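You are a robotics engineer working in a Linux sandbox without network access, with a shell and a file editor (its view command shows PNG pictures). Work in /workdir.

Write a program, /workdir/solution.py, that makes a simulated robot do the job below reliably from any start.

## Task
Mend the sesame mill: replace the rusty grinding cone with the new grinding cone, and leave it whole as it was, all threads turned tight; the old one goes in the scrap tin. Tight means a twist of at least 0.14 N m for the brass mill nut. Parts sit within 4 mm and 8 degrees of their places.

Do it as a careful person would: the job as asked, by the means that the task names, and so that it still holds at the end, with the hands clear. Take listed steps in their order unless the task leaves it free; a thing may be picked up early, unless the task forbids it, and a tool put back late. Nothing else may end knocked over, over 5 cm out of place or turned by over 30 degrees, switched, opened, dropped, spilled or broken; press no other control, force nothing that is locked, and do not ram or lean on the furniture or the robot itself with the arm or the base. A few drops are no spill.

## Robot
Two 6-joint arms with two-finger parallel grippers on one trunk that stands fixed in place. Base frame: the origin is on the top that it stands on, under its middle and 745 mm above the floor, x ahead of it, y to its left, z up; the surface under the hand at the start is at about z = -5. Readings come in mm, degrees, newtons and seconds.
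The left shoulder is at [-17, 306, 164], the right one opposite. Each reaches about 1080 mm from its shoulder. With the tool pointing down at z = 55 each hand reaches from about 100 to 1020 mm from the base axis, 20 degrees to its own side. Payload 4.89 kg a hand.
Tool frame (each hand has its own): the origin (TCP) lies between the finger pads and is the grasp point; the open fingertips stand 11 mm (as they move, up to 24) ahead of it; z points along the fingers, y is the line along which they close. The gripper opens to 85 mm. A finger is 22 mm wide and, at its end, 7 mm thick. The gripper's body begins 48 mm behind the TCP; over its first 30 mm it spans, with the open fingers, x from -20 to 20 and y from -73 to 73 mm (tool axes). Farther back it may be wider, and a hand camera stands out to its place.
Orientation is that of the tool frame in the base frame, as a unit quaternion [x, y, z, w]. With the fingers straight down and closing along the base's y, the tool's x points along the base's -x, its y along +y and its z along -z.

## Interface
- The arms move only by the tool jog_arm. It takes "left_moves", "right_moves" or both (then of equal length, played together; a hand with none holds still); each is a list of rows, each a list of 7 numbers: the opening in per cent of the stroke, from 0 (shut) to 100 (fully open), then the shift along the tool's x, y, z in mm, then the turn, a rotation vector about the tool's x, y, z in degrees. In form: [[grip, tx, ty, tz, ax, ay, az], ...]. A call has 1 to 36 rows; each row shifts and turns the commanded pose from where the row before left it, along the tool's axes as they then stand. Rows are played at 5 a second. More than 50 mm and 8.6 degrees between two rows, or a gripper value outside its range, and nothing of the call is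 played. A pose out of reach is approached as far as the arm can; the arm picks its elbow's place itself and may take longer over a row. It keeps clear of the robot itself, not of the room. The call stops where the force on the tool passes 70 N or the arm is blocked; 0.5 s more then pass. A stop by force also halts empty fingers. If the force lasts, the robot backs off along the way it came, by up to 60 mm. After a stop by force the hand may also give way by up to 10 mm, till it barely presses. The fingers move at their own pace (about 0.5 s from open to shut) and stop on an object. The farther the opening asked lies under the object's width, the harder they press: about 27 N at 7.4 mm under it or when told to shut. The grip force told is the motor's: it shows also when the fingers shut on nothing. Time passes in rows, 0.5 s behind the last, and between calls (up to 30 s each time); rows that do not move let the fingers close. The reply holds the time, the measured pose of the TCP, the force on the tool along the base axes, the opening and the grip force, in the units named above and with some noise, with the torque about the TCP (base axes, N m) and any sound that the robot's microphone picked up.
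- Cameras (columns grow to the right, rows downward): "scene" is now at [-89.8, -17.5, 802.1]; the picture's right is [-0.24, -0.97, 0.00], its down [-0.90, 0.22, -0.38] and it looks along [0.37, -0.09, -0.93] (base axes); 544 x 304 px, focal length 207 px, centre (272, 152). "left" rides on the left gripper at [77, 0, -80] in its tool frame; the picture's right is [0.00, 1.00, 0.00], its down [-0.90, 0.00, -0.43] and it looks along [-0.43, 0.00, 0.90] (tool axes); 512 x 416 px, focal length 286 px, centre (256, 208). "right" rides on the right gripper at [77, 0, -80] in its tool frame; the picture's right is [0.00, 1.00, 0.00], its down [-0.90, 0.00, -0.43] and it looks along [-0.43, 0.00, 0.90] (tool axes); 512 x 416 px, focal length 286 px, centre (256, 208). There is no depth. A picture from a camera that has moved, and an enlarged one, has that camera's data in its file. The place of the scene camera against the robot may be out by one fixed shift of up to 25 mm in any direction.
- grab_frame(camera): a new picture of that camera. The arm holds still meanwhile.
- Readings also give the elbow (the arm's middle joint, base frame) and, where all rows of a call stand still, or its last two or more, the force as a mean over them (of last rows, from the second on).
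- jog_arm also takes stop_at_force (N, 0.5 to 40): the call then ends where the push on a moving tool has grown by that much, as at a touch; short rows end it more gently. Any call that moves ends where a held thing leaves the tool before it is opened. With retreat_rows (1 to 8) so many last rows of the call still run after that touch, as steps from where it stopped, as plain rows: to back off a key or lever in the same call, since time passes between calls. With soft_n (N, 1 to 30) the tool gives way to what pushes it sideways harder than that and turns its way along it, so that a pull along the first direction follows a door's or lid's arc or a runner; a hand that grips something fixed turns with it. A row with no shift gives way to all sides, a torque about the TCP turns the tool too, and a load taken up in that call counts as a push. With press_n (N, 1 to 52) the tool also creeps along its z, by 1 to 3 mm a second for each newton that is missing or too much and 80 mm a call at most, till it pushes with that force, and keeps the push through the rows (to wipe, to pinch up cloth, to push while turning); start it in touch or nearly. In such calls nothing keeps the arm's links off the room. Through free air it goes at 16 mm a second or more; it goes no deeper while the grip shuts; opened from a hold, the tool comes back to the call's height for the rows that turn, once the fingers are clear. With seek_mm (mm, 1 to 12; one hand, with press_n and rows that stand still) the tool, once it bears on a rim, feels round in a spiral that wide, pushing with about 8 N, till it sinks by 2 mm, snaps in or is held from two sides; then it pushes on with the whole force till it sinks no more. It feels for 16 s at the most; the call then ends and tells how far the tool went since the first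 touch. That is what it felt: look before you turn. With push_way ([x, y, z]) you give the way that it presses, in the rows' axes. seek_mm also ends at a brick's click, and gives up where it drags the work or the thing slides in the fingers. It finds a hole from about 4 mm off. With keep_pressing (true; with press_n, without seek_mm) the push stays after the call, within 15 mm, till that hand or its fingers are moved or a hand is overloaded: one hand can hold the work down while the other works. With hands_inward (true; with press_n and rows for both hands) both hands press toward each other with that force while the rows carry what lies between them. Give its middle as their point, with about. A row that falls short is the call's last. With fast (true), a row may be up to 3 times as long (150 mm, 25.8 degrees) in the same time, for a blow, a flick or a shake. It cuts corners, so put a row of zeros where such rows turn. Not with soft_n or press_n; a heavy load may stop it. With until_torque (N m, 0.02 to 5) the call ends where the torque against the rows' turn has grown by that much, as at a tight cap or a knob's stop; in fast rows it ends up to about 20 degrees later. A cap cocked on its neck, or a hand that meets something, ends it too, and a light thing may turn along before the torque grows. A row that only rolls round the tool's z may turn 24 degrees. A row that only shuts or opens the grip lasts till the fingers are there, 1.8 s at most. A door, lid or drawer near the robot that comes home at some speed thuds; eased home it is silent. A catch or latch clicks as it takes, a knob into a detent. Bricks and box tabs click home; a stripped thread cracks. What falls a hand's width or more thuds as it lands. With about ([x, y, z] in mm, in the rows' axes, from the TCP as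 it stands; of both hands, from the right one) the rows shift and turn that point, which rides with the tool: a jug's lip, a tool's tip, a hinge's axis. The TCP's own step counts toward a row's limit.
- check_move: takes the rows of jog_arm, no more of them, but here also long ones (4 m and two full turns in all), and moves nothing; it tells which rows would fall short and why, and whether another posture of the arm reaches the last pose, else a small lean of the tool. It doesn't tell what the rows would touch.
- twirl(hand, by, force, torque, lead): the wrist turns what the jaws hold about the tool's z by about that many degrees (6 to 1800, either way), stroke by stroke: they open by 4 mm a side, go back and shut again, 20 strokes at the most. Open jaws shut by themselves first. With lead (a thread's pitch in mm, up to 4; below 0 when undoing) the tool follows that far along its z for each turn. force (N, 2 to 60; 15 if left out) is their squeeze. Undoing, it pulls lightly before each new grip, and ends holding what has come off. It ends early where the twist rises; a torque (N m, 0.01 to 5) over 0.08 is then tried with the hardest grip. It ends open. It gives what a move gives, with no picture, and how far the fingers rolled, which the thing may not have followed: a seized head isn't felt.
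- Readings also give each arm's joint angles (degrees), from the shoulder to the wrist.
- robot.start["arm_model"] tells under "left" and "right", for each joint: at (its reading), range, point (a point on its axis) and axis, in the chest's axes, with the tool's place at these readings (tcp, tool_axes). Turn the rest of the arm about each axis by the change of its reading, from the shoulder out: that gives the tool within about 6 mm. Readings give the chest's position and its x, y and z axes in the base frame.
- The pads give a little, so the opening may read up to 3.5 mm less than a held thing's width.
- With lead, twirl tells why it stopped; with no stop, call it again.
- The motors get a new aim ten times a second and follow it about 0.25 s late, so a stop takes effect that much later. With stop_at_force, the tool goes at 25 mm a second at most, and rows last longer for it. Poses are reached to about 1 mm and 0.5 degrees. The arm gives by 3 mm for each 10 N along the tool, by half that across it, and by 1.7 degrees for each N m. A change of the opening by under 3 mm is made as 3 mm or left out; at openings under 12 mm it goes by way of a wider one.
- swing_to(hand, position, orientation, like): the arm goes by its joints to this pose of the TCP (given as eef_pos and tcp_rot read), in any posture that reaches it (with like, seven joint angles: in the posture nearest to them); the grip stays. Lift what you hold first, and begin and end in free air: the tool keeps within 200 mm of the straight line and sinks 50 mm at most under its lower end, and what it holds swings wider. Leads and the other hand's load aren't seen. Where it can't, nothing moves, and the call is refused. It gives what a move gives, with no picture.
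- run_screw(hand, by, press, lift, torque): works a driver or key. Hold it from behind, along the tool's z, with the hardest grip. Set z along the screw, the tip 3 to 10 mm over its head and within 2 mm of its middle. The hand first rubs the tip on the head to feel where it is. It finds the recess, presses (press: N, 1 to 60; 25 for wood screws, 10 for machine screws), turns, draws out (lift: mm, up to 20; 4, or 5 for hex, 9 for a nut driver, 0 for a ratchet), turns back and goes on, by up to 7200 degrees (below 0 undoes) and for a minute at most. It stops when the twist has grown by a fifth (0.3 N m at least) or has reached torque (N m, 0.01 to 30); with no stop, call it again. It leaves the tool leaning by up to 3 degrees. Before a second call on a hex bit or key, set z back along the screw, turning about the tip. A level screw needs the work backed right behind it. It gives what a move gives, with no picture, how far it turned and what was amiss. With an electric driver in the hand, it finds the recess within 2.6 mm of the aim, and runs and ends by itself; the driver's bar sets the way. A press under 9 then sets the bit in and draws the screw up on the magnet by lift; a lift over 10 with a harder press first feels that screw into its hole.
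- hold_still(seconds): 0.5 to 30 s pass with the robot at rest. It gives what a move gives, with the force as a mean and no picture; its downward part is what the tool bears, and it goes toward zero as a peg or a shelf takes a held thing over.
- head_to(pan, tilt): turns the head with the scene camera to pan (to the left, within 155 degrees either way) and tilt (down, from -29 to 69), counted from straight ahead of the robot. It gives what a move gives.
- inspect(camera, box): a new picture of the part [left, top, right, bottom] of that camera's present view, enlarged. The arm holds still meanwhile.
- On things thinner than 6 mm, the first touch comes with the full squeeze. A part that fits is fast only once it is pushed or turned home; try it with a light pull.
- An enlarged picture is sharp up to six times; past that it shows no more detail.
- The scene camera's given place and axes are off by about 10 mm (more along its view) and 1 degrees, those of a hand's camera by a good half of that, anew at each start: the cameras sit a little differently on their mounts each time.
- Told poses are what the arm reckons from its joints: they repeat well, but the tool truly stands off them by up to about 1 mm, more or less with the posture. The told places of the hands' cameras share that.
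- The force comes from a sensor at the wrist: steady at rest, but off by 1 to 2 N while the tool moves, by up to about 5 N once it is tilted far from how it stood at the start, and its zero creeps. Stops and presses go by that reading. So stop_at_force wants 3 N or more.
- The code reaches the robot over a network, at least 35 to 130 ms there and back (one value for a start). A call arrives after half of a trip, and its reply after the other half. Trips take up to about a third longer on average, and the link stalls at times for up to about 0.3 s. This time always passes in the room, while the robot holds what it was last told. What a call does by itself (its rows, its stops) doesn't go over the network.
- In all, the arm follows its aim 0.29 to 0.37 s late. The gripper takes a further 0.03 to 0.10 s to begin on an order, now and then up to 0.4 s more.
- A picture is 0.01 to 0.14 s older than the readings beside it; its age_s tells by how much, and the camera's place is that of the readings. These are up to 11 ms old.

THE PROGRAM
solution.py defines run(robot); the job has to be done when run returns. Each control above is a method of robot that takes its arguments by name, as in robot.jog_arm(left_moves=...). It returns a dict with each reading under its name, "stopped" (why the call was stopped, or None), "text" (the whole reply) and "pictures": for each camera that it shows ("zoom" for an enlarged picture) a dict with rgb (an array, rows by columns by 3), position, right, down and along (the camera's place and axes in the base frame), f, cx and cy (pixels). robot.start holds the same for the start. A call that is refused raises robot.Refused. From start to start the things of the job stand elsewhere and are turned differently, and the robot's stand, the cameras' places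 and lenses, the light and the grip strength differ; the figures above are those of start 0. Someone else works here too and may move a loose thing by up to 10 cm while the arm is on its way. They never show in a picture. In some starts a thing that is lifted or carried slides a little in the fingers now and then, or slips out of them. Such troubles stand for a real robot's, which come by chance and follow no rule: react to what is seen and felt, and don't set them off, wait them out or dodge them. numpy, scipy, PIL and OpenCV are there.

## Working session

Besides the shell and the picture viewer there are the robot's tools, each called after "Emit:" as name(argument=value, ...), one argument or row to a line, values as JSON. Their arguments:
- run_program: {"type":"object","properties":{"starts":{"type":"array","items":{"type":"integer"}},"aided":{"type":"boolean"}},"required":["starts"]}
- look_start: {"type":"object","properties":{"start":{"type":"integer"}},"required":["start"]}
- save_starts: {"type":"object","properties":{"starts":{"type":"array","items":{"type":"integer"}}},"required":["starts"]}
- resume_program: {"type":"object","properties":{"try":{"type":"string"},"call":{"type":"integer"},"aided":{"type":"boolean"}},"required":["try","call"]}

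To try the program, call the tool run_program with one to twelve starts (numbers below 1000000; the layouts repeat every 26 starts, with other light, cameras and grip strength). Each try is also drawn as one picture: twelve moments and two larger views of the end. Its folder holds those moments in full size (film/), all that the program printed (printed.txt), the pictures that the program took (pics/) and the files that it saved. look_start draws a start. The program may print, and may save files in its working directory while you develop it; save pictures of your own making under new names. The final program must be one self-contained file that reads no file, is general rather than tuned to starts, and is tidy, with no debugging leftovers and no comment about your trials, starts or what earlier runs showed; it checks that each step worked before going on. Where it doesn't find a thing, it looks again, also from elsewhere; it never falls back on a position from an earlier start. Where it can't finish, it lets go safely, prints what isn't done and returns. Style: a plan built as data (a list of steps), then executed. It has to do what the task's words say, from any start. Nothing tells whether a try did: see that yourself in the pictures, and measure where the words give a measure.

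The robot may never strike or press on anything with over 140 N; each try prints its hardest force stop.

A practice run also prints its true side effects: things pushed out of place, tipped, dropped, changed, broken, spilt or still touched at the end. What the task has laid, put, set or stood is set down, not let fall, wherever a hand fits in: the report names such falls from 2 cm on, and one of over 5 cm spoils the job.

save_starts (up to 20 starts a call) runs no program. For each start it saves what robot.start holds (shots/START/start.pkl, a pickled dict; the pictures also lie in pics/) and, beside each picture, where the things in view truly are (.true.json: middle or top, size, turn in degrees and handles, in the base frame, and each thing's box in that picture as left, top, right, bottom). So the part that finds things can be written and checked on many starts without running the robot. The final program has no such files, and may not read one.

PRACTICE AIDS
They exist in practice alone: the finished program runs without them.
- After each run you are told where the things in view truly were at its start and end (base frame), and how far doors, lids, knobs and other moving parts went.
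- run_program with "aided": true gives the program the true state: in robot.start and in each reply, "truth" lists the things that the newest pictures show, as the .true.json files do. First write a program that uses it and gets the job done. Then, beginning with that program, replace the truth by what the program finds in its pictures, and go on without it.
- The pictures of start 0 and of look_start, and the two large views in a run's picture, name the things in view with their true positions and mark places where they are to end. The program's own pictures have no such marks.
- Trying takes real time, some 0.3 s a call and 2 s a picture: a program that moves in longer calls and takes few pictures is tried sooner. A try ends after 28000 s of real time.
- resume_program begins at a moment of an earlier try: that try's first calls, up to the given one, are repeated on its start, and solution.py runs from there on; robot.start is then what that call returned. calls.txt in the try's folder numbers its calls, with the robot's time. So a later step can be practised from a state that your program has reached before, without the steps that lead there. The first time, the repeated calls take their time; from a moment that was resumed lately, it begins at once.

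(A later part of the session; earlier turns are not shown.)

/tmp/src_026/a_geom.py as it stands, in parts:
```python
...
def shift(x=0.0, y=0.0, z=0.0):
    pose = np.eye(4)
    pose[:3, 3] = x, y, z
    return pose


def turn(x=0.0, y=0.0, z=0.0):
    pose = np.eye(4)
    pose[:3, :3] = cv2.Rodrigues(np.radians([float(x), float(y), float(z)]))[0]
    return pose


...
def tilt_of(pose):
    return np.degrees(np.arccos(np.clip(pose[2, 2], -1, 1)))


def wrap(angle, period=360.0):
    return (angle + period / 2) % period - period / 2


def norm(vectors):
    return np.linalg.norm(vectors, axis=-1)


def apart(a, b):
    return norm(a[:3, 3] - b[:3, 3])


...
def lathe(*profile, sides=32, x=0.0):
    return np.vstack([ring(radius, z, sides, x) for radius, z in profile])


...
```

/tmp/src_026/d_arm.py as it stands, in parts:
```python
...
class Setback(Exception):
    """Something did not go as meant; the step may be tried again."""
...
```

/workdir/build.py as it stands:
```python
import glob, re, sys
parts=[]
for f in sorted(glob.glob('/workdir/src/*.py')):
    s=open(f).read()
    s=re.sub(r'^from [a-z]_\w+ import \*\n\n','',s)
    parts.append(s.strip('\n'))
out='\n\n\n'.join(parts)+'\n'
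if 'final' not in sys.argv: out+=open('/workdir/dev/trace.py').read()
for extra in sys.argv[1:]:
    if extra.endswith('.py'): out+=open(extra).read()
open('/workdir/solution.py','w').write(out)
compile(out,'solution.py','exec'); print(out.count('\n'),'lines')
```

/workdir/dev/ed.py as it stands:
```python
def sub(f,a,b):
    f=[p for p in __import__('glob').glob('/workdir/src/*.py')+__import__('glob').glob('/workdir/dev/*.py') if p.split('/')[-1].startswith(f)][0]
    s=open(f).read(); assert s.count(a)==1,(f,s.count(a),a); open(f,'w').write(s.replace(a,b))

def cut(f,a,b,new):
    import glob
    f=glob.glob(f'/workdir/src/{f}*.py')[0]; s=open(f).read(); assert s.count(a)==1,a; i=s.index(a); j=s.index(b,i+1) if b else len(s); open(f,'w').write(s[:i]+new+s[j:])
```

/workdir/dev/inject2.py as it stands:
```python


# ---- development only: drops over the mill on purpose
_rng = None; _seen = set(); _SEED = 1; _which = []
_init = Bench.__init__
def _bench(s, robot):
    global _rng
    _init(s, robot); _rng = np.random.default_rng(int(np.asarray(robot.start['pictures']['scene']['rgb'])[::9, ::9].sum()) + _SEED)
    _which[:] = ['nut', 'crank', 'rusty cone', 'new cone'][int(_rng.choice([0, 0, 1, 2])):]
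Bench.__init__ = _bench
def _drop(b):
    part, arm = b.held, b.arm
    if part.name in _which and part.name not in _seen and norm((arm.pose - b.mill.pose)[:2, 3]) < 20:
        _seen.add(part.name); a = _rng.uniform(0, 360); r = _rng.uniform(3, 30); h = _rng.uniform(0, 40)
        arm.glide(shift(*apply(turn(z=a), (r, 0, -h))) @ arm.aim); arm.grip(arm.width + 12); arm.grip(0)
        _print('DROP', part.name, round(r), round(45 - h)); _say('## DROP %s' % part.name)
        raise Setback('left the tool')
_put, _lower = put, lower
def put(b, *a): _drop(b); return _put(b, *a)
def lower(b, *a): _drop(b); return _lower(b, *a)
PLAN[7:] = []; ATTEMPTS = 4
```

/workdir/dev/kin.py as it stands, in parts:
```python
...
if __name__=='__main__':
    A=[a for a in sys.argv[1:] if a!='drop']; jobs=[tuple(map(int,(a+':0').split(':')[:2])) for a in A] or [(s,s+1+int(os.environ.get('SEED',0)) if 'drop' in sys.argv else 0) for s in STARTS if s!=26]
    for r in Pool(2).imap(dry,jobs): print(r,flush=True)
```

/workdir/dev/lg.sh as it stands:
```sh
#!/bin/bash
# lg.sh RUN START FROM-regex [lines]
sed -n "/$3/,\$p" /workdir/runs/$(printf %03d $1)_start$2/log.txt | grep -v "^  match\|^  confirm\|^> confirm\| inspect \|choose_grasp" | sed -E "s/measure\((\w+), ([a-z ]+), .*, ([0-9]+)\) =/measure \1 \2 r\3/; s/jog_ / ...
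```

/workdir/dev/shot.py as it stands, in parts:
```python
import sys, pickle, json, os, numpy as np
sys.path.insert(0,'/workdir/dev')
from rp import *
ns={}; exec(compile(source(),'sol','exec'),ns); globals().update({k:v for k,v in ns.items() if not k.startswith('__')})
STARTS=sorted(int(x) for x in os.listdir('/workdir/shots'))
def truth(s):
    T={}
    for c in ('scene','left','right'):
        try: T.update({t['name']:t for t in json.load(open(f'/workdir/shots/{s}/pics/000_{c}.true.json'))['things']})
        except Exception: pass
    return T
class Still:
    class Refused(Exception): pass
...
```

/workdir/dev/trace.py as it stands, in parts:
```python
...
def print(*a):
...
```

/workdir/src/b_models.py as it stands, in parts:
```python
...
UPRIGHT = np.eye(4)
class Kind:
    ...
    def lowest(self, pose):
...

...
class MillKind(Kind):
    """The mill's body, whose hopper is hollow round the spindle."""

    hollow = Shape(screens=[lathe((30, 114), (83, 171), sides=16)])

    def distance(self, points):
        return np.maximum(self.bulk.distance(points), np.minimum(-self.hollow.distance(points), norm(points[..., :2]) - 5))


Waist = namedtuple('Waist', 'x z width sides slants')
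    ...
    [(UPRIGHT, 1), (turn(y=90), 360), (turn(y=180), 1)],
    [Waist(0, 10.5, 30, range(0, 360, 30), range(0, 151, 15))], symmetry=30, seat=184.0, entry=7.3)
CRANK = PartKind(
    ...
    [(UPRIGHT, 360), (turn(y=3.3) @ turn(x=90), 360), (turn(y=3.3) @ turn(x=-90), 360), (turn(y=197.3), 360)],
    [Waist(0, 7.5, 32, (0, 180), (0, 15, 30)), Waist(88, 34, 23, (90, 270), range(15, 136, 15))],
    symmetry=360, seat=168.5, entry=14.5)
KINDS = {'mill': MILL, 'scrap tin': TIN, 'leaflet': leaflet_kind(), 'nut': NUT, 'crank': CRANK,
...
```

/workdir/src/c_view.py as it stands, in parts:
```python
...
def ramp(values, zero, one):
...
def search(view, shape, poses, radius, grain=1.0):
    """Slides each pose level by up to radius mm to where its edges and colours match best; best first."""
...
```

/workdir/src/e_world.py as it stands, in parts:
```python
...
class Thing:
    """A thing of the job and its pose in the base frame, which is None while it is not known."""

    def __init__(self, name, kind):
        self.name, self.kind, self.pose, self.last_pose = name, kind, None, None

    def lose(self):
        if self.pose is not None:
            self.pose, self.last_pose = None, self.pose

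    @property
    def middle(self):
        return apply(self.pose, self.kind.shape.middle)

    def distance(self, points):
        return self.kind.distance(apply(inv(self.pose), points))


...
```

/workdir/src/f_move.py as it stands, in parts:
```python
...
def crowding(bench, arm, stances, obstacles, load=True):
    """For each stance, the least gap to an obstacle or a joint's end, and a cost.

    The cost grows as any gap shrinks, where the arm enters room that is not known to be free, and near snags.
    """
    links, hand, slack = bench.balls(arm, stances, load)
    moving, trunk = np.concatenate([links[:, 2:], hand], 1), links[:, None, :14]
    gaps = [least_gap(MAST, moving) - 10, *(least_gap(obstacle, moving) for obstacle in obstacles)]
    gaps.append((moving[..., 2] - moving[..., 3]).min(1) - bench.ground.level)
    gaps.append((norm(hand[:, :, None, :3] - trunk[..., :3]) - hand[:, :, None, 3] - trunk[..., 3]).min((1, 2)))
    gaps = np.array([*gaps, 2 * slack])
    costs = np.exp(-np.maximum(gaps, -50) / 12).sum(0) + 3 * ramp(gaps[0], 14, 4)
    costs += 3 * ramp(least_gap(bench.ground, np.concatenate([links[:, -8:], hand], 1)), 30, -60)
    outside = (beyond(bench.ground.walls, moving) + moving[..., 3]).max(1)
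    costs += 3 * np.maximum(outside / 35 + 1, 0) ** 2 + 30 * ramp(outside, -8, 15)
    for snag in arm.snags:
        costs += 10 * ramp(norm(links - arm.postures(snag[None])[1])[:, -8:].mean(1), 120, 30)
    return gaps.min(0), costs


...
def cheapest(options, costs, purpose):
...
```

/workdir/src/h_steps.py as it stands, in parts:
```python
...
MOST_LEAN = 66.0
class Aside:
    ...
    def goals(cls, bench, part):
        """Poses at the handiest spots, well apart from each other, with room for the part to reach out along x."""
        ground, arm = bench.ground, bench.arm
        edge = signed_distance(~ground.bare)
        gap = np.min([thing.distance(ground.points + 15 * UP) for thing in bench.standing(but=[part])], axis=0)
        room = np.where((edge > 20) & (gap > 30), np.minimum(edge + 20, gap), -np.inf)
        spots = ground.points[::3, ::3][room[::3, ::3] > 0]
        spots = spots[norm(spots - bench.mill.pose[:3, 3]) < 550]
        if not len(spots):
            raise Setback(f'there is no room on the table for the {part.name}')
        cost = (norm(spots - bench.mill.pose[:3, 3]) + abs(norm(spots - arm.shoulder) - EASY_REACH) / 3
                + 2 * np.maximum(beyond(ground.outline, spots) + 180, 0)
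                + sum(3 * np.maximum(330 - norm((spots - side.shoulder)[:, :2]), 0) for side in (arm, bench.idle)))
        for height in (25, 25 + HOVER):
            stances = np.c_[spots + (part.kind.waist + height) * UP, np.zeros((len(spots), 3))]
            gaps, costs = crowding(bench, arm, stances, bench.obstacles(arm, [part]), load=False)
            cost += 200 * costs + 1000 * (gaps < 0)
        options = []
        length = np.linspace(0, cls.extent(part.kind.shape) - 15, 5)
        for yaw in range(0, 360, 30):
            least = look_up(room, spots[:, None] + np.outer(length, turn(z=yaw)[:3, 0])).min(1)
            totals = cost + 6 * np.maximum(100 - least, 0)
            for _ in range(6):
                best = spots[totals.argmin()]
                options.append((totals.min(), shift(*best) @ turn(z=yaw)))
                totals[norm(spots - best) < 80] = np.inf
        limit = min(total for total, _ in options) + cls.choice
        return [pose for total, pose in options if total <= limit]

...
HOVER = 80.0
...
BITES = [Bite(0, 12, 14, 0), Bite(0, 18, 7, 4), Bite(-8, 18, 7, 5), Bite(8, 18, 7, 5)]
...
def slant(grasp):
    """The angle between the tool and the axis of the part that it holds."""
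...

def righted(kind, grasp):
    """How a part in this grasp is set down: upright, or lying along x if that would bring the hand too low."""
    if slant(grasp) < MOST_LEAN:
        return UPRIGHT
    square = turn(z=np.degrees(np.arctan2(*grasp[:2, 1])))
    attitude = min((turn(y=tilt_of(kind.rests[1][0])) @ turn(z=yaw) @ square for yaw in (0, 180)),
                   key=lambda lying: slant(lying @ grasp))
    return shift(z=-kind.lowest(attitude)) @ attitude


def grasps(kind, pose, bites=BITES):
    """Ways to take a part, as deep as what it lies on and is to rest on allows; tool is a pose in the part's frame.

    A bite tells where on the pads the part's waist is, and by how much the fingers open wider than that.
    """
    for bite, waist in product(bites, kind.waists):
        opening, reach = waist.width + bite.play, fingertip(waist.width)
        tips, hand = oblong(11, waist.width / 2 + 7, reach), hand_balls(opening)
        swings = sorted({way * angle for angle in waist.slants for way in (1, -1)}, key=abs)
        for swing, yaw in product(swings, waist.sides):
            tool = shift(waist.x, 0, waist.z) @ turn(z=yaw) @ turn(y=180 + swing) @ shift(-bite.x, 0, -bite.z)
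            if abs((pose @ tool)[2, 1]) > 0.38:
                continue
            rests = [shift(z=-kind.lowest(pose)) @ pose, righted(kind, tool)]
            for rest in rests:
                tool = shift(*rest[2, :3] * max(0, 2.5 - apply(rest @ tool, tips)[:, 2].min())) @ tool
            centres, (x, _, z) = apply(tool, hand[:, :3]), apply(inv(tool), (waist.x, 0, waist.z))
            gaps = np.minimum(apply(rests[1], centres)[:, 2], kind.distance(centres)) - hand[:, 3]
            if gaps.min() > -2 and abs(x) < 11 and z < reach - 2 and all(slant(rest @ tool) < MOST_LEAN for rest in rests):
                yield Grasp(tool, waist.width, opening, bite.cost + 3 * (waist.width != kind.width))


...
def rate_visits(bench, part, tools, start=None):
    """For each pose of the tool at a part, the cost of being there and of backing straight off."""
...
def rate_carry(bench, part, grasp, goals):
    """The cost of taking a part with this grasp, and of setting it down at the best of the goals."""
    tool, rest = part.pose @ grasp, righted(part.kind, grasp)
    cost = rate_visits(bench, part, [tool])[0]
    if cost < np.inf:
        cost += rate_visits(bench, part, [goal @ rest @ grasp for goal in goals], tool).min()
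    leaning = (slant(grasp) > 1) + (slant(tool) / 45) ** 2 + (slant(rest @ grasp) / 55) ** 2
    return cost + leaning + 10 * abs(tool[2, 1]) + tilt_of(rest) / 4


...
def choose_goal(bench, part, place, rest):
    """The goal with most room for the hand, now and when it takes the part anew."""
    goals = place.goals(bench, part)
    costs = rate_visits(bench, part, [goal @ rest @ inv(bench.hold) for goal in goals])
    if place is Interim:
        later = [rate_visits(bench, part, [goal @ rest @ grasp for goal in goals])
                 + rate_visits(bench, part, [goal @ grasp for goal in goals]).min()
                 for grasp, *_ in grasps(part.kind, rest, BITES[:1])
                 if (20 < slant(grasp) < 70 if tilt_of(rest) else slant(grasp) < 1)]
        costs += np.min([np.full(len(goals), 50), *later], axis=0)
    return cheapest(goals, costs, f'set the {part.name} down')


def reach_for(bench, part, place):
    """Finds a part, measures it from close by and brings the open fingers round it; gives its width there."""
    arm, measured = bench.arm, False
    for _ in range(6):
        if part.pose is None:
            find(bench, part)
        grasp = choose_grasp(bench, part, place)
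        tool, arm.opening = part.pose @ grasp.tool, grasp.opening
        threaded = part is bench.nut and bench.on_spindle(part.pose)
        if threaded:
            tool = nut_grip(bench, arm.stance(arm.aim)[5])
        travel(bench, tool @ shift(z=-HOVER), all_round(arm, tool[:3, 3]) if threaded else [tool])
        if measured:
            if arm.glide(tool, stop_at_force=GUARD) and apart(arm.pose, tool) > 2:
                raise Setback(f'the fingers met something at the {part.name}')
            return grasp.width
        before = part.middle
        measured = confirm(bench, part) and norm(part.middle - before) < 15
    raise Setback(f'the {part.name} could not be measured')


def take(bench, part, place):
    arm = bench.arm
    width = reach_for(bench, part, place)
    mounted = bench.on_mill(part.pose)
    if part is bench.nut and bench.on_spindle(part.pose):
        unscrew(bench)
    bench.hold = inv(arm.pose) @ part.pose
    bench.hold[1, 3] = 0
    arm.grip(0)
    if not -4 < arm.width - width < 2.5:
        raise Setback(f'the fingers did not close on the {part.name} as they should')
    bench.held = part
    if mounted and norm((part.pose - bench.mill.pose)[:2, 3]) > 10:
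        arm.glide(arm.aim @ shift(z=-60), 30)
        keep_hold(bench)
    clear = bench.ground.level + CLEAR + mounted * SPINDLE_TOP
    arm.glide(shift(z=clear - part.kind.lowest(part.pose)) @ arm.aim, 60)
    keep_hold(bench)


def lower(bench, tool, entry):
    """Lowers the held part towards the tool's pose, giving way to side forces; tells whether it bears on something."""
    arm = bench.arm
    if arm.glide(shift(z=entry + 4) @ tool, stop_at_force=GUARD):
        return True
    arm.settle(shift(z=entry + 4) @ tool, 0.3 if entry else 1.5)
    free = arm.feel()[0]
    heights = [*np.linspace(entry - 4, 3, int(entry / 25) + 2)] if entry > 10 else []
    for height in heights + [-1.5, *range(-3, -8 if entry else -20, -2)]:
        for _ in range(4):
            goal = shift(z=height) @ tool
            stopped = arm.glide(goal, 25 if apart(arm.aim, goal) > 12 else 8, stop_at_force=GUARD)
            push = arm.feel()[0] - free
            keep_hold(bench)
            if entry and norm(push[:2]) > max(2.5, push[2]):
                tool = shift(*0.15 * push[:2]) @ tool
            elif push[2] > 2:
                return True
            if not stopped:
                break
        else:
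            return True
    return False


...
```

Emit:
run_program(
  starts=[1,2,4,5,7,8,10,13,18,19],
  aided=true,
)

```text
start 1: the program ran to its end; ended at 517 s after 277 calls; force stops 0; side effects: none; picture: runs/028_start1/film.png
truly, at the start (base frame, mm): sesame mill middle [243.0, 110.0, 97.0], turned -32.0 degrees; new grinding cone middle [273.0, -101.0, 47.0], turned 35.0 degrees; mill crank middle [280.0, 87.0, 185.0], turned -32.0 degrees; brass mill nut middle [243.0, 110.0, 189.0], turned -32.0 degrees; rusty grinding cone middle [244.0, 110.0, 130.0], turned -32.0 degrees; scrap tin top [25.0, -173.0, 1.0], turned -93.0 degrees; sesame mill leaflet middle [486.0, 325.0, 130.0], turned -93.0 degrees
truly, at the end (base frame, mm): sesame mill middle [243.0, 110.0, 97.0], turned -32.0 degrees; new grinding cone middle [243.0, 110.0, 130.0], turned -32.0 degrees; mill crank middle [448.0, -21.0, 19.0], turned 2.0 degrees; brass mill nut middle [420.0, -146.0, 5.0], turned -33.0 degrees; rusty grinding cone middle [30.0, -186.0, 51.0], turned -61.0 degrees; scrap tin top [25.0, -173.0, 1.0], turned -93.0 degrees; sesame mill leaflet middle [486.0, 325.0, 130.0], turned -93.0 degrees; scrap tin middle [25.0, -173.0, 12.0], turned -93.0 degrees
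DROP rusty cone 16 10
Setback: left the tool.
DROP new cone 15 37
Setback: left the tool.
calls 277 cpu 139

start 2: the program ran to its end; ended at 262 s after 135 calls; force stops 0; side effects: none; picture: runs/028_start2/film.png
truly, at the start (base frame, mm): sesame mill middle [159.0, 80.0, 96.0], turned -110.0 degrees; new grinding cone middle [292.0, -113.0, 47.0], turned 59.0 degrees; mill crank middle [144.0, 39.0, 184.0], turned -110.0 degrees; brass mill nut middle [159.0, 80.0, 189.0], turned -110.0 degrees; rusty grinding cone middle [159.0, 80.0, 130.0], turned -110.0 degrees; scrap tin top [73.0, -162.0, 1.0], turned -119.0 degrees; sesame mill leaflet middle [480.0, 145.0, 129.0], turned -94.0 degrees; shed crock middle [554.0, -545.0, 73.0], turned -91.0 degrees
truly, at the end (base frame, mm): sesame mill middle [159.0, 80.0, 96.0], turned -110.0 degrees; new grinding cone middle [292.0, -113.0, 47.0], turned 59.0 degrees; mill crank middle [65.0, -27.0, 28.0], turned 55.0 degrees; brass mill nut middle [300.0, 200.0, 5.0], turned -88.0 degrees; rusty grinding cone middle [159.0, 81.0, 130.0], turned -111.0 degrees; scrap tin top [73.0, -162.0, 1.0], turned -119.0 degrees; sesame mill leaflet middle [480.0, 145.0, 129.0], turned -94.0 degrees; scrap tin middle [73.0, -162.0, 12.0], turned -119.0 degrees
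DROP crank 27 43
Setback: left the tool.
Setback: the hand has no room to take the crank.
Setback: the hand has no room to take the crank.
Setback: the hand has no room to take the crank.
Not done: lift off the crank and lay it aside; put the rusty cone in the scrap tin; fit th
calls 135 cpu 58

start 4: the program ran to its end; ended at 238 s after 124 calls; force stops 0; side effects: none; picture: runs/028_start4/film.png
truly, at the start (base frame, mm): sesame mill middle [278.0, 78.0, 92.0], turned -74.0 degrees; new grinding cone middle [272.0, -105.0, 42.0], turned -3.0 degrees; mill crank middle [290.0, 36.0, 180.0], turned -74.0 degrees; brass mill nut middle [278.0, 78.0, 184.0], turned -74.0 degrees; rusty grinding cone middle [278.0, 78.0, 125.0], turned -74.0 degrees; scrap tin top [61.0, -162.0, -4.0], turned -103.0 degrees; sesame mill leaflet middle [485.0, 443.0, 125.0], turned -78.0 degrees
truly, at the end (base frame, mm): 
DROP nut 24 33
Setback: left the tool.
Setback: the left hand fell short of its goal.
Setback: the left hand fell short of its goal.
Setback: the left hand fell short of its goal.
Not done: unscrew the nut and lay it aside; lift off the crank and lay it aside; put the r
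calls 124 cpu 56

start 5: the program ran to its end; ended at 384 s after 216 calls; force stops 0; side effects: none; picture: runs/028_start5/film.png
truly, at the start (base frame, mm): sesame mill middle [206.0, 41.0, 90.0], turned -72.0 degrees; new grinding cone middle [351.0, -100.0, 40.0], turned -176.0 degrees; mill crank middle [220.0, 0.0, 178.0], turned -72.0 degrees; brass mill nut middle [206.0, 41.0, 182.0], turned -72.0 degrees; rusty grinding cone middle [206.0, 41.0, 124.0], turned -72.0 degrees; scrap tin top [132.0, -185.0, -6.0], turned -102.0 degrees; sesame mill leaflet middle [450.0, 271.0, 123.0], turned -94.0 degrees; shed crock middle [557.0, -576.0, 66.0], turned -87.0 degrees
truly, at the end (base frame, mm): sesame mill middle [206.0, 41.0, 90.0], turned -72.0 degrees; new grinding cone middle [206.0, 41.0, 123.0], turned -163.0 degrees; mill crank middle [300.0, -247.0, 12.0], turned -90.0 degrees; brass mill nut middle [405.0, -265.0, -2.0], turned -158.0 degrees; rusty grinding cone middle [135.0, -199.0, 44.0], turned 110.0 degrees; scrap tin top [132.0, -185.0, -6.0], turned -102.0 degrees; scrap tin middle [132.0, -185.0, 5.0], turned -102.0 degrees; sesame mill leaflet middle [450.0, 271.0, 123.0], turned -94.0 degrees
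DROP rusty cone 23 26
Setback: left the tool.
DROP new cone 18 12
Setback: left the tool.
calls 216 cpu 74

start 7: the program ran to its end; ended at 300 s after 154 calls; force stops 0; side effects: none; picture: runs/028_start7/film.png
truly, at the start (base frame, mm): sesame mill middle [206.0, 224.0, 92.0], turned -145.0 degrees; new grinding cone middle [191.0, -120.0, 42.0], turned 10.0 degrees; mill crank middle [171.0, 198.0, 180.0], turned -145.0 degrees; brass mill nut middle [206.0, 224.0, 184.0], turned -145.0 degrees; rusty grinding cone middle [206.0, 224.0, 125.0], turned -145.0 degrees; scrap tin top [48.0, -158.0, -4.0], turned -64.0 degrees; sesame mill leaflet middle [444.0, 242.0, 125.0], turned -95.0 degrees
truly, at the end (base frame, mm): sesame mill middle [206.0, 224.0, 92.0], turned -145.0 degrees; new grinding cone middle [191.0, -120.0, 42.0], turned 10.0 degrees; mill crank middle [32.0, 287.0, 8.0], turned 54.0 degrees; brass mill nut middle [420.0, -100.0, 0.0], turned 24.0 degrees; rusty grinding cone middle [207.0, 225.0, 125.0], turned -144.0 degrees; scrap tin top [48.0, -158.0, -4.0], turned -64.0 degrees; sesame mill leaflet middle [444.0, 242.0, 125.0], turned -95.0 degrees
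DROP nut 21 8
Setback: left the tool.
DROP crank 17 27
Setback: left the tool.
Setback: the hand has no room to take the crank.
Setback: the hand has no room to look at the mill.
Setback: the hand has no room to take the crank.
Not done: lift off the crank and lay it aside; put the rusty cone in the scrap tin; fit th
calls 154 cpu 64

start 8: the program ran to its end; ended at 485 s after 252 calls; force stops 0; side effects: none; picture: runs/028_start8/film.png
truly, at the start (base frame, mm): sesame mill middle [211.0, 135.0, 92.0], turned -117.0 degrees; new grinding cone middle [307.0, -50.0, 43.0], turned 75.0 degrees; mill crank middle [191.0, 96.0, 180.0], turned -117.0 degrees; brass mill nut middle [211.0, 135.0, 185.0], turned -117.0 degrees; rusty grinding cone middle [211.0, 135.0, 126.0], turned -117.0 degrees; scrap tin top [209.0, -226.0, -3.0], turned -80.0 degrees; sesame mill leaflet middle [547.0, 276.0, 125.0], turned -90.0 degrees
truly, at the end (base frame, mm): sesame mill middle [211.0, 135.0, 92.0], turned -117.0 degrees; new grinding cone middle [211.0, 136.0, 126.0], turned 153.0 degrees; mill crank middle [464.0, -356.0, 15.0], turned 90.0 degrees; brass mill nut middle [465.0, -100.0, 1.0], turned -98.0 degrees; rusty grinding cone middle [211.0, -213.0, 47.0], turned -140.0 degrees; scrap tin top [209.0, -226.0, -3.0], turned -80.0 degrees; sesame mill leaflet middle [549.0, 276.0, 125.0], turned -91.0 degrees; scrap tin middle [209.0, -226.0, 8.0], turned -80.0 degrees
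DROP crank 25 11
Setback: left the tool.
DROP rusty cone 9 14
Setback: left the tool.
DROP new cone 24 44
Setback: left the tool.
calls 252 cpu 119

start 10: the program ran to its end; ended at 300 s after 138 calls; force stops 0; side effects: none; picture: runs/028_start10/film.png
truly, at the start (base frame, mm): sesame mill middle [160.0, 127.0, 98.0], turned -115.0 degrees; new grinding cone middle [312.0, -80.0, 48.0], turned 105.0 degrees; mill crank middle [142.0, 87.0, 186.0], turned -115.0 degrees; brass mill nut middle [160.0, 127.0, 190.0], turned -115.0 degrees; rusty grinding cone middle [160.0, 127.0, 131.0], turned -115.0 degrees; scrap tin top [82.0, -166.0, 2.0], turned -66.0 degrees; sesame mill leaflet middle [424.0, 219.0, 131.0], turned -83.0 degrees
truly, at the end (base frame, mm): sesame mill middle [160.0, 127.0, 98.0], turned -114.0 degrees; new grinding cone middle [312.0, -80.0, 48.0], turned 105.0 degrees; mill crank middle [281.0, 23.0, 8.0], turned 66.0 degrees; brass mill nut middle [436.0, -160.0, 6.0], turned -147.0 degrees; rusty grinding cone middle [160.0, 128.0, 131.0], turned -114.0 degrees; scrap tin top [82.0, -166.0, 2.0], turned -66.0 degrees; sesame mill leaflet middle [424.0, 219.0, 131.0], turned -83.0 degrees; scrap tin middle [82.0, -166.0, 13.0], turned -66.0 degrees
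DROP crank 24 21
Setback: left the tool.
Setback: the hand has no room to take the crank.
Setback: the hand has no room to take the crank.
Setback: the hand has no room to take the crank.
Not done: lift off the crank and lay it aside; put the rusty cone in the scrap tin; fit th
calls 138 cpu 60

start 13: the program ran to its end; ended at 251 s after 121 calls; force stops 0; side effects: none; picture: runs/028_start13/film.png
truly, at the start (base frame, mm): sesame mill middle [183.0, 64.0, 91.0], turned -67.0 degrees; new grinding cone middle [145.0, -153.0, 42.0], turned 37.0 degrees; mill crank middle [199.0, 24.0, 179.0], turned -67.0 degrees; brass mill nut middle [183.0, 64.0, 184.0], turned -67.0 degrees; rusty grinding cone middle [183.0, 64.0, 125.0], turned -67.0 degrees; scrap tin top [7.0, -191.0, -4.0], turned -66.0 degrees; sesame mill leaflet middle [437.0, 222.0, 124.0], turned -85.0 degrees; shed crock middle [509.0, -538.0, 68.0], turned -87.0 degrees
truly, at the end (base frame, mm): sesame mill middle [183.0, 64.0, 91.0], turned -67.0 degrees; new grinding cone middle [145.0, -153.0, 42.0], turned 37.0 degrees; mill crank middle [201.0, 24.0, 181.0], turned -67.0 degrees; brass mill nut middle [166.0, 45.0, 119.0], turned -24.0 degrees; rusty grinding cone middle [183.0, 64.0, 125.0], turned -67.0 degrees; scrap tin top [7.0, -191.0, -4.0], turned -66.0 degrees; sesame mill leaflet middle [437.0, 222.0, 124.0], turned -85.0 degrees; scrap tin middle [7.0, -191.0, 7.0], turned -66.0 degrees
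DROP nut 23 19
Setback: left the tool.
Setback: the fingers met something at the nut.
Setback: the fingers met something at the nut.
Setback: the fingers met something at the nut.
Not done: unscrew the nut and lay it aside; lift off the crank and lay it aside; put the r
calls 121 cpu 54

start 18: the program ran to its end; ended at 588 s after 291 calls; force stops 0; side effects: none; picture: runs/028_start18/film.png
truly, at the start (base frame, mm): sesame mill middle [221.0, 100.0, 92.0], turned -42.0 degrees; new grinding cone middle [230.0, -133.0, 42.0], turned 147.0 degrees; mill crank middle [253.0, 71.0, 180.0], turned -42.0 degrees; brass mill nut middle [221.0, 100.0, 184.0], turned -42.0 degrees; rusty grinding cone middle [221.0, 100.0, 125.0], turned -42.0 degrees; scrap tin top [188.0, -275.0, -4.0], turned -79.0 degrees; sesame mill leaflet middle [539.0, 247.0, 125.0], turned -95.0 degrees; shed crock middle [538.0, -539.0, 68.0], turned -93.0 degrees
truly, at the end (base frame, mm): sesame mill middle [221.0, 100.0, 92.0], turned -42.0 degrees; new grinding cone middle [221.0, 101.0, 125.0], turned 138.0 degrees; mill crank middle [451.0, -41.0, 14.0], turned -180.0 degrees; brass mill nut middle [390.0, -130.0, 0.0], turned 130.0 degrees; rusty grinding cone middle [185.0, -288.0, 46.0], turned -19.0 degrees; scrap tin top [188.0, -275.0, -4.0], turned -79.0 degrees; sesame mill leaflet middle [542.0, 247.0, 125.0], turned -95.0 degrees; scrap tin middle [188.0, -275.0, 7.0], turned -79.0 degrees
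DROP nut 26 17
Setback: left the tool.
DROP crank 6 28
Setback: left the tool.
DROP rusty cone 26 30
Setback: left the tool.
DROP new cone 29 31
Setback: left the tool.
calls 291 cpu 200

start 19: the program ran to its end; ended at 581 s after 288 calls; force stops 0; side effects: none; picture: runs/028_start19/film.png
truly, at the start (base frame, mm): sesame mill middle [197.0, 173.0, 99.0], turned -107.0 degrees; new grinding cone middle [367.0, -109.0, 50.0], turned 111.0 degrees; mill crank middle [185.0, 132.0, 187.0], turned -107.0 degrees; brass mill nut middle [197.0, 173.0, 192.0], turned -107.0 degrees; rusty grinding cone middle [197.0, 173.0, 133.0], turned -107.0 degrees; scrap tin top [78.0, -154.0, 4.0], turned -68.0 degrees; sesame mill leaflet middle [458.0, 269.0, 132.0], turned -73.0 degrees
truly, at the end (base frame, mm): sesame mill middle [197.0, 173.0, 99.0], turned -107.0 degrees; new grinding cone middle [197.0, 174.0, 133.0], turned -17.0 degrees; mill crank middle [170.0, -78.0, 22.0], turned -26.0 degrees; brass mill nut middle [330.0, 20.0, 8.0], turned -127.0 degrees; rusty grinding cone middle [87.0, -161.0, 54.0], turned -128.0 degrees; scrap tin top [78.0, -154.0, 4.0], turned -68.0 degrees; sesame mill leaflet middle [458.0, 269.0, 132.0], turned -73.0 degrees; scrap tin middle [78.0, -154.0, 15.0], turned -68.0 degrees
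DROP crank 26 20
Setback: left the tool.
DROP rusty cone 6 9
Setback: left the tool.
DROP new cone 19 25
Setback: left the tool.
calls 288 cpu 169
```

```bash
cd /workdir && cat > dev/drops.py <<'EOF'
import glob,re,sys,numpy as np
for d in sorted(glob.glob('/workdir/runs/%03d_start*'%int(sys.argv[1]))):
    L=open(d+'/log.txt').read().split('\n'); mill=None
    for i,l in enumerate(L):
        m=re.search(r'TRUE sesame mill \(\[(.*?)\]',l)
        if m: mill=np.array(eval(m[1]))-(0,0,99.5)
        if l.startswith('## DROP'):
            part=l[8:]; key={'nut':'brass mill nut','crank':'mill crank','rusty cone':'rusty grinding cone','new cone':'new grinding cone'}[part]
            j=i
            while j<len(L) and not (j>i and re.search("stop_at_force",L[j])): j+=1
            t=[re.search(r'TRUE %s \(\[(.*?)\], (.*?), (.*?)\)'%key,x) for x in L[:j]]; t=[x for x in t if x][-1]
            p=np.array(eval(t[1]))-mill; k=i+2
            while k<len(L)-1 and not L[k].startswith(('## Done','## Not')): k+=1
            print(d[14:],part,'-> r%.0f z%.0f tilt %s'%(np.hypot(*p[:2]),p[2],t[3]),L[k][3:7],'takes',sum(x.startswith('> take') for x in L[i:k]),'setb',sum(x.startswith('## Setb') for x in L[i+2:k]),'leant',sum('leant' in x for x in L[i:k]))
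EOF
python dev/drops.py 28; dev/lg.sh 28 4 "DROP" 45 190; dev/lg.sh 28 13 "DROP" 32 190
```

```text
028_start1 rusty cone -> r290 z18 tilt 99 Done takes 1 setb 0 leant 0
028_start1 new cone -> r126 z18 tilt 99 Done takes 3 setb 0 leant 0
028_start10 crank -> r160 z10 tilt 163 Not  takes 3 setb 3 leant 0
028_start13 nut -> r26 z128 tilt 135 Not  takes 3 setb 3 leant 0
028_start18 nut -> r339 z8 tilt 0 Done takes 1 setb 0 leant 0
028_start18 crank -> r236 z16 tilt 83 Done takes 1 setb 0 leant 0
028_start18 rusty cone -> r43 z170 tilt 31 Done takes 1 setb 0 leant 0
028_start18 new cone -> r42 z172 tilt 29 Done takes 1 setb 0 leant 0
028_start19 crank -> r180 z16 tilt 83 Done takes 2 setb 0 leant 0
028_start19 rusty cone -> r351 z98 tilt 0 Done takes 0 setb 0 leant 0
028_start19 new cone -> r172 z20 tilt 99 Done takes 2 setb 0 leant 0
028_start2 crank -> r142 z32 tilt 10 Not  takes 3 setb 3 leant 0
028_start4 nut -> r187 z10 tilt 22 Not  takes 3 setb 3 leant 0
028_start5 rusty cone -> r39 z150 tilt 80 Done takes 1 setb 0 leant 0
028_start5 new cone -> r1 z294 tilt 0 Done takes 0 setb 0 leant 0
028_start7 nut -> r24 z126 tilt 122 Done takes 2 setb 0 leant 0
028_start7 crank -> r185 z16 tilt 83 Not  takes 2 setb 3 leant 0
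028_start8 crank -> r203 z16 tilt 83 Done takes 1 setb 0 leant 0
028_start8 rusty cone -> r349 z100 tilt 0 Done takes 0 setb 0 leant 0
028_start8 new cone -> r38 z150 tilt 80 Done takes 2 setb 0 leant 0
## DROP nut
## Setback: left the tool.
> recover()
 #99 t185.7 l7 g0  [299.6,86.1,332.6] F[0.1,-0.4,0.6] M[0.05,0.0,-0.02] w0.0 f29.8 r152.0  
> take(nut,on the table)
> reach_for(nut,on the table)
> find(nut)
> travel((299.57 86.11 300.00 y-95.3 t180.0)
 #100 t187.7 l6 g0  [299.7,85.9,300.1] F[0.3,0.3,0.9] M[-0.04,0.04,0.0] w0.0 f30.0 r119.8  
 #101 grab_frame {'camera': 'left'} 
 measure left nut r35 [None,0.13]
 measure left nut r35 [None,0.21]
 spot(left,nut) = None
 measure left nut r4 [None,0.14]
 measure left nut r12 [None,0.18]
 measure left nut r45 [None,0.14]
 measure scene nut r35 [(313.96 241.70 8.45 y176.9 t178.6),0.74]
 spot(scene,nut) = (313.96 241.70 8.45 y176.9 t178.6)
> travel((313.96 241.70 300.00 y-69.5 t180.0)
 #112 t199.8 l5 g0  [314.2,241.0,299.7] F[0.4,-0.6,0.6] M[0.09,0.03,0.0] w0.0 f30.1 r120.1  
 #113 grab_frame {'camera': 'left'} 
 measure left nut r35 [(313.58 241.16 8.34 y172.6 t179.1),0.67]
 spot(left,nut) = (313.58 241.16 8.34 y172.6 t179.1)
> travel((236.86 209.77 57.10 y24.0 t120.4)
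 #115 t210.9 l36 g52  [237.0,210.2,200.3] F[2.4,-2.6,2.7] M[0.1,0.47,0.39] w44.0 f0.1 r-93.6  
 #116 t212.8 l6 g52  [236.5,209.6,57.0] F[2.3,-2.6,2.7] M[0.09,0.47,0.37] w44.0 f0.0 r-93.2  
 measure left nut r12 [(313.53 241.05 8.32 y-179.4 t179.7),0.72]
> travel((312.69 324.41 56.15 y-89.0 t119.8)
 #118 t223.2 l36 g52  [302.1,308.6,199.5] F[1.6,-0.1,0.7] M[0.07,0.15,-0.15] w44.0 f0.1 r4.8  
 #119 t226.5 l16 g52  [312.8,324.6,135.1] F[2.3,-1.7,2.2] M[0.39,0.26,-0.31] w44.0 f0.0 r20.7  ["left hand out of reach,approached as far as the arm can: row 13 (row 13: the arm would meet t
## Setback: the left hand fell short of its goal.
> recover()
 #120 t228.6 l7 g52  [312.6,324.5,215.1] F[2.3,-1.5,1.7] M[0.31,0.25,-0.34] w44.0 f0.2 r20.9  
> take(nut,on the table)
> reach_for(nut,on the table)
> travel((312.69 324.41 56.15 y-89.0 t119.8)
 #121 t231.2 l5 g52  [313.0,324.6,132.1] F[2.5,-1.3,2.1] M[0.33,0.27,-0.33] w44.0 f0.1 r20.8  ["left hand out of reach,approached as far as the arm can: row 3 (row 3: the arm would meet the 
## Setback: the left hand fell short of its goal.
> recover()
 #122 t233.3 l7 g52  [312.4,324.5,212.3] F[2.1,-1.2,1.2] M[0.22,0.24,-0.33] w44.0 f0.1 r20.9  
> take(nut,on the table)
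> reach_for(nut,on the table)
> travel((312.69 324.41 56.15 y-89.0 t119.8)
 #123 t236.0 l5 g52  [312.8,324.5,130.4] F[2.5,-0.9,1.6] M[0.24,0.27,-0.35] w44.0 f0.1 r20.8  ["left hand out of reach,approached as far as the arm can: row 3 (row 3: the arm would meet the 
## Setback: the left hand fell short of its goal.
## DROP nut
## Setback: left the tool.
> recover()
 #98 t192.5 l7 g0  [162.4,53.9,317.4] F[0.1,0.5,0.1] M[-0.08,0.02,-0.02] w0.0 f36.5 r158.7  
> take(nut,on the table)
> reach_for(nut,on the table)
> find(nut)
> travel((162.25 54.33 300.00 y-113.7 t180.0)
 #99 t194.6 l6 g0  [163.1,53.7,300.5] F[-0.5,0.2,0.0] M[-0.01,-0.08,0.02] w0.0 f36.1 r119.9  
 #100 grab_frame {'camera': 'left'} 
 measure left nut r35 [None,0.23]
 measure left nut r35 [None,0.00]
 spot(left,nut) = None
 measure left nut r4 [None,0.14]
 measure left nut r12 [None,0.18]
 measure left nut r45 [(168.36 49.08 127.55 y50.2 t133.8),0.69]
> travel((124.25 57.59 211.91 y34.3 t153.1)
 #106 t210.7 l36 g52  [124.3,57.7,275.9] F[-1.5,0.7,0.9] M[-0.08,-0.13,-0.02] w44.9 f0.1 r-79.3  
 #107 t212.0 l3 g52  [124.5,57.1,211.9] F[-1.2,0.6,0.7] M[-0.07,-0.12,-0.02] w44.9 f0.1 r-79.3  
 measure left nut r12 [(169.06 48.99 123.11 y35.9 t133.7),0.76]
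> travel((127.25 23.29 204.81 y46.2 t150.3)
 #109 t218.4 l21 g44  [128.0,23.5,205.2] F[0.1,0.0,0.9] M[-0.05,0.05,0.02] w37.0 f0.0 r-55.6  
 #110 t222.3 l4 g44 {S} [158.8,41.3,144.4] F[3.7,2.0,1.2] M[-0.05,-0.15,-0.15] w36.3 f0.1 r-60.7 STOP stopped in row 4 (left hand): the force on the tool changed by as much as was asked
## Setback: the fingers met something at the nut.
> recover()
 #111 t224.4 l7 g44  [156.6,41.6,223.6] F[0.0,0.5,-0.2] M[-0.06,-0.04,-0.05] w37.0 f0.0 r-60.8  
 TRUE mill crank ([203.0,26.0,181.0],-64.0,5)
 TRUE brass mill nut ([166.0,45.0,119.0],-23.0,134)
 TRUE rusty grinding cone ([183.0,65.0,125.0],-64.0,0)
> take(nut,on the table)
> reach_for(nut,on the table)
> travel((127.25 23.29 204.81 y46.2 t150.3)
```

```bash
cd /workdir && python dev/rp.py raw 28 13 100 108 && cp /tmp/m.png /tmp/a.png; dev/lg.sh 28 13 "DROP" 60 200 | grep "STOP\|TRUE" | cut -c1-130;  dev/lg.sh 28 7 "DROP nut" 42 150 | grep -v "None\|grab"; cat dev/gap.py
```

```text
 #110 t222.3 l4 g44 {S} [158.8,41.3,144.4] F[3.7,2.0,1.2] M[-0.05,-0.15,-0.15] w36.3 f0.1 r-60.7 STOP stopped in row 4 (left hand)
 TRUE mill crank ([203.0,26.0,181.0],-64.0,5)
 TRUE brass mill nut ([166.0,45.0,119.0],-23.0,134)
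 TRUE rusty grinding cone ([183.0,65.0,125.0],-64.0,0)
 #115 t233.4 l4 g44 {S} [158.0,42.6,145.7] F[2.4,1.4,0.5] M[0.03,-0.26,-0.12] w36.3 f0.0 r-60.8 STOP stopped in row 4 (left hand):
 #120 t248.3 l4 g44 {S} [160.9,48.4,145.6] F[1.6,-0.2,1.4] M[-0.03,-0.07,-0.03] w36.3 f0.0 r-76.6 STOP stopped in row 4 (left hand
 TRUE mill crank ([201.0,24.0,181.0],-67.0,6)
 TRUE brass mill nut ([166.0,45.0,119.0],-24.0,134)
 TRUE rusty grinding cone ([183.0,64.0,125.0],-67.0,1)
## DROP nut
## Setback: left the tool.
> recover()
 #93 t186.6 r7 g0  [221.3,210.5,308.8] F[0.2,-0.2,-0.3] M[0.03,0.03,-0.01] w0.0 f23.4 r-156.9  
> take(nut,on the table)
> reach_for(nut,on the table)
> find(nut)
> travel((221.44 210.51 300.00 y3.8 t180.0)
 #94 t188.7 r6 g0  [221.4,210.8,299.5] F[-0.1,0.3,-1.0] M[-0.03,-0.01,0.0] w0.0 f24.2 r-120.2  
 measure right nut r45 [(215.16 209.01 124.82 y119.2 t120.7),0.70]
> travel((240.63 163.51 207.84 y-59.1 t149.3)
 #102 t201.2 r17 g44  [240.8,163.8,208.2] F[1.1,-2.0,-1.7] M[0.36,0.21,0.02] w36.9 f0.0 r-69.3  
 measure right nut r12 [(214.89 208.74 124.04 y129.0 t123.1),0.74]
> travel((249.88 165.11 204.55 y-58.9 t146.7)
 #104 t204.0 r4 g44  [249.4,164.9,204.8] F[0.6,-1.5,-1.7] M[0.28,0.16,-0.01] w36.9 f0.1 r-74.3  
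 #105 t207.9 r4 g44 {S} [222.3,199.6,139.9] F[-0.4,-0.5,3.5] M[0.28,0.16,0.06] w36.9 f0.0 r-69.6  
 reach_for(nut,on the table) = 30
 #106 t209.5 r2 g0  [222.7,199.4,139.4] F[1.5,-1.9,3.3] M[0.22,0.2,0.05] w28.9 f29.1 r-69.6  
 TRUE mill crank ([172.0,198.0,180.0],-143.0,4)
 TRUE brass mill nut ([219.0,203.0,119.0],-164.0,121)
 TRUE rusty grinding cone ([206.0,224.0,125.0],-143.0,0)
 #107 t212.4 r11 g0  [242.7,173.6,188.5] F[0.3,-0.7,-3.1] M[0.24,0.18,0.01] w28.1 f26.5 r-73.5  
 TRUE mill crank ([171.0,197.0,180.0],-143.0,5)
 TRUE brass mill nut ([239.0,178.0,168.0],-162.0,122)
 TRUE rusty grinding cone ([206.0,224.0,126.0],-143.0,1)
 #108 t214.8 r8 g0  [243.0,173.4,272.9] F[0.8,-0.9,-2.7] M[0.25,0.2,0.03] w28.1 f26.8 r-73.5  
 TRUE brass mill nut ([239.0,178.0,252.0],-162.0,122)
> put(nut,on the table)
 measure_hold() = True hold [-2.01 -0.28 20.76] rv [57.29  0.2 ]
> travel((419.73 -102.26 72.72 y-89.8 t179.3)
 #110 t219.4 r13 g0  [419.6,-102.7,72.9] F[0.3,-0.1,-0.8] M[0.05,0.05,0.03] w28.1 f27.7 r-65.3  
 TRUE brass mill nut ([420.0,-109.0,52.0],-180.0,90)
 TRUE shed crock ([529.0,-451.0,68.0],-91.0,0)
 measure_hold() = True hold [-2.12 -0.09 20.84] rv [57.29  0.27]
"""gap.py RUN START calls...: model gaps with the true poses"""
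import sys,pickle; sys.path.insert(0,'/workdir/dev')
from why import *
run,s=int(sys.argv[1]),int(sys.argv[2]); calls=list(map(int,sys.argv[3:]))
rec=pickle.load(open(f'/workdir/runs/{run:03d}_start{s}/rec.pkl','rb'))
class R: start={**rec[0][2],'pictures':{k:{**p,'rgb':cv2.imdecode(p['rgb'],1)} for k,p in rec[0][2]['pictures'].items()}}
N=globals(); b=Bench(R); T={}
for i,(name,k,rep) in enumerate(rec):
    if not isinstance(rep,dict): continue
    b.link.readings.update({a:v for a,v in rep.items() if a!='pictures'}); t=rep.get('truth')
    for x in (t['things'] if isinstance(t,dict) else t or []): T[x['name']]=x
    if i in calls:
        z=T['sesame mill']['centre'][2]-99.5; b.ground.level=z
        for n,kk in {'mill':'sesame mill','scrap tin':'scrap tin','leaflet':'sesame mill leaflet','new cone':'new grinding cone','rusty cone':'rusty grinding cone','crank':'mill crank'}.items():
            if kk in T:
                t=T[kk]; c=t.get('centre',t.get('top')); a=turn(z=t['yaw']); K=KINDS[n]
                b.things[n].pose=shift(c[0],c[1],z)@a if n in('leaflet','mill','scrap tin') else shift(*(c-apply(a,K.shape.middle)))@a
        arm=b.idle if 'left_moves' in k else b.arm; st=arm.stance(arm.pose)[None]; arm.opening=arm.width
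        print(i,st[0],rep[arm.name+'_joint angles'],'elbow',rep[arm.name+'_elbow'],show(gaps(N,b,arm,st,b.obstacles(arm)),45))
        print('   ',b.balls(arm,st)[0][0,-11:].round(0).astype(int).tolist()); print('   ',[l for l in rep['text'].split('\n') if 'lean' in l or 'touch' in l])
```

View /tmp/a.png

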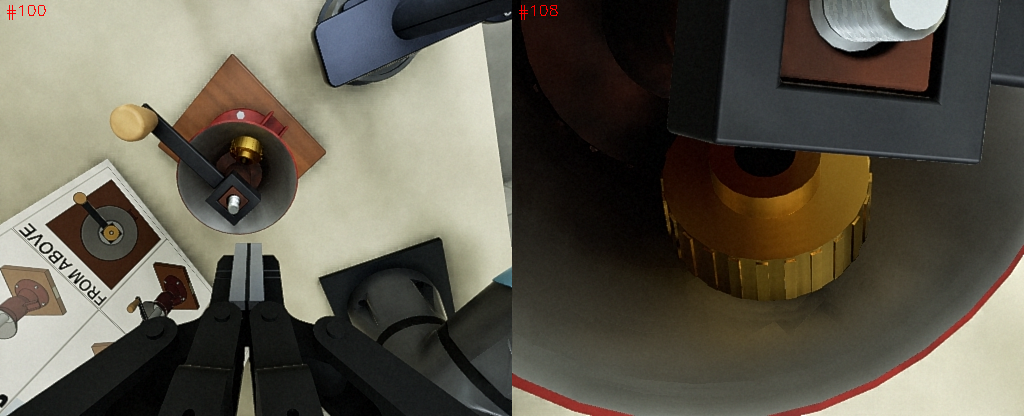

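```bash
cd /workdir && cat > /tmp/e19.py <<'EOF'
import sys; sys.path.insert(0,'/workdir/dev')
from ed import *
sub('b_', "lathe((30, 114), (83, 171), sides=16)", "lathe((27, 114), (80, 171), sides=24)")
sub('b_', """    [Waist(0, 7.5, 32, (0, 180), (0, 15, 30)), Waist(88, 34, 23, (90, 270), range(15, 136, 15))],
""", """    [Waist(0, 7.5, 32, (0, 180), (0, 15, 30, 150, 165, 180)), Waist(88, 34, 23, (90, 270), range(15, 136, 15)),
     Waist(88, 34, 23, range(45, 360, 90), (30, 45, 60))],
""")
sub('b_', "range(0, 360, 30), range(0, 151, 15))], symmetry=30", "range(0, 360, 30), range(0, 181, 15))], symmetry=30")
sub('h_', "    for bite, waist in product(bites, kind.waists):", "    for bite, (rank, waist) in product(bites, enumerate(kind.waists)):")
sub('h_', "bite.cost + 3 * (waist.width != kind.width))", "bite.cost + 3 * rank ** 2)")
sub('h_', "sorted({way * angle for angle", "sorted({wrap(way * angle) for angle")
cut('h', "def righted(kind, grasp):", "def grasps(", '''def righted(kind, grasp):
    """How a part in this grasp is set down, lest the hand come too low: upright, lying along x, or overturned."""
    square = turn(z=np.degrees(np.arctan2(*grasp[:2, 1])))
    lying = [turn(y=tilt_of(kind.rests[1][0])) @ turn(z=yaw) @ square for yaw in (0, 180)]
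    attitude = min(UPRIGHT, *lying, kind.rests[-1][0], key=lambda option: max(slant(option @ grasp), MOST_LEAN))
    return shift(z=-kind.lowest(attitude)) @ attitude


''')
cut('h', "    if place is Interim:\n        later", "    return cheapest(goals", '''    if place is Interim:
        later = np.full(len(goals), 50)
        for grasp, *_ in grasps(part.kind, rest, BITES[:1]):
            after = righted(part.kind, grasp)
            if slant(grasp) < 1 or tilt_of(after) < tilt_of(rest) - 45:
                later = np.minimum(later, rate_visits(bench, part, [goal @ rest @ grasp for goal in goals])
                                   + rate_visits(bench, part, [goal @ after @ grasp for goal in goals]).min())
        costs += later
''')
sub('h_', "    for _ in range(4):\n        if bench.held is not part:", "    for _ in range(6):\n        if bench.held is not part:")
sub('f_', "costs += 10 * ramp(norm(links", "costs += 19 * ramp(norm(links")
sub('e_', '''which is None while it is not known."""

    def __init__(self, name, kind):
        self.name, self.kind, self.pose, self.last_pose = name, kind, None, None
''', '''or None while it is not known; balks are grasps that failed."""

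    def __init__(self, name, kind):
        self.name, self.kind, self.pose, self.last_pose, self.balks = name, kind, None, None, []
''')
sub('h_', """    return cost + leaning + 10""", """    cost += 10 * sum(apart(tool @ shift(z=-HOVER), balk @ shift(z=-HOVER)) < 18 for balk in part.balks)
    return cost + leaning + 10""")
sub('h_', """                raise Setback(f'the fingers met""", """                part.balks.append(tool)
                raise Setback(f'the fingers met""")
sub('h_', "    bench.held = part\n", "    bench.held, part.balks = part, []\n")
sub('kin', "for s in STARTS if s!=26]", "for s in STARTS if s<=52 and s!=26 or s%26]")
EOF
python /tmp/e19.py && python build.py dev/inject2.py && (SEED=100 OMP_NUM_THREADS=1 python dev/kin.py drop > /tmp/kin.log 2>&1 &)
```

```text
1994 lines
```

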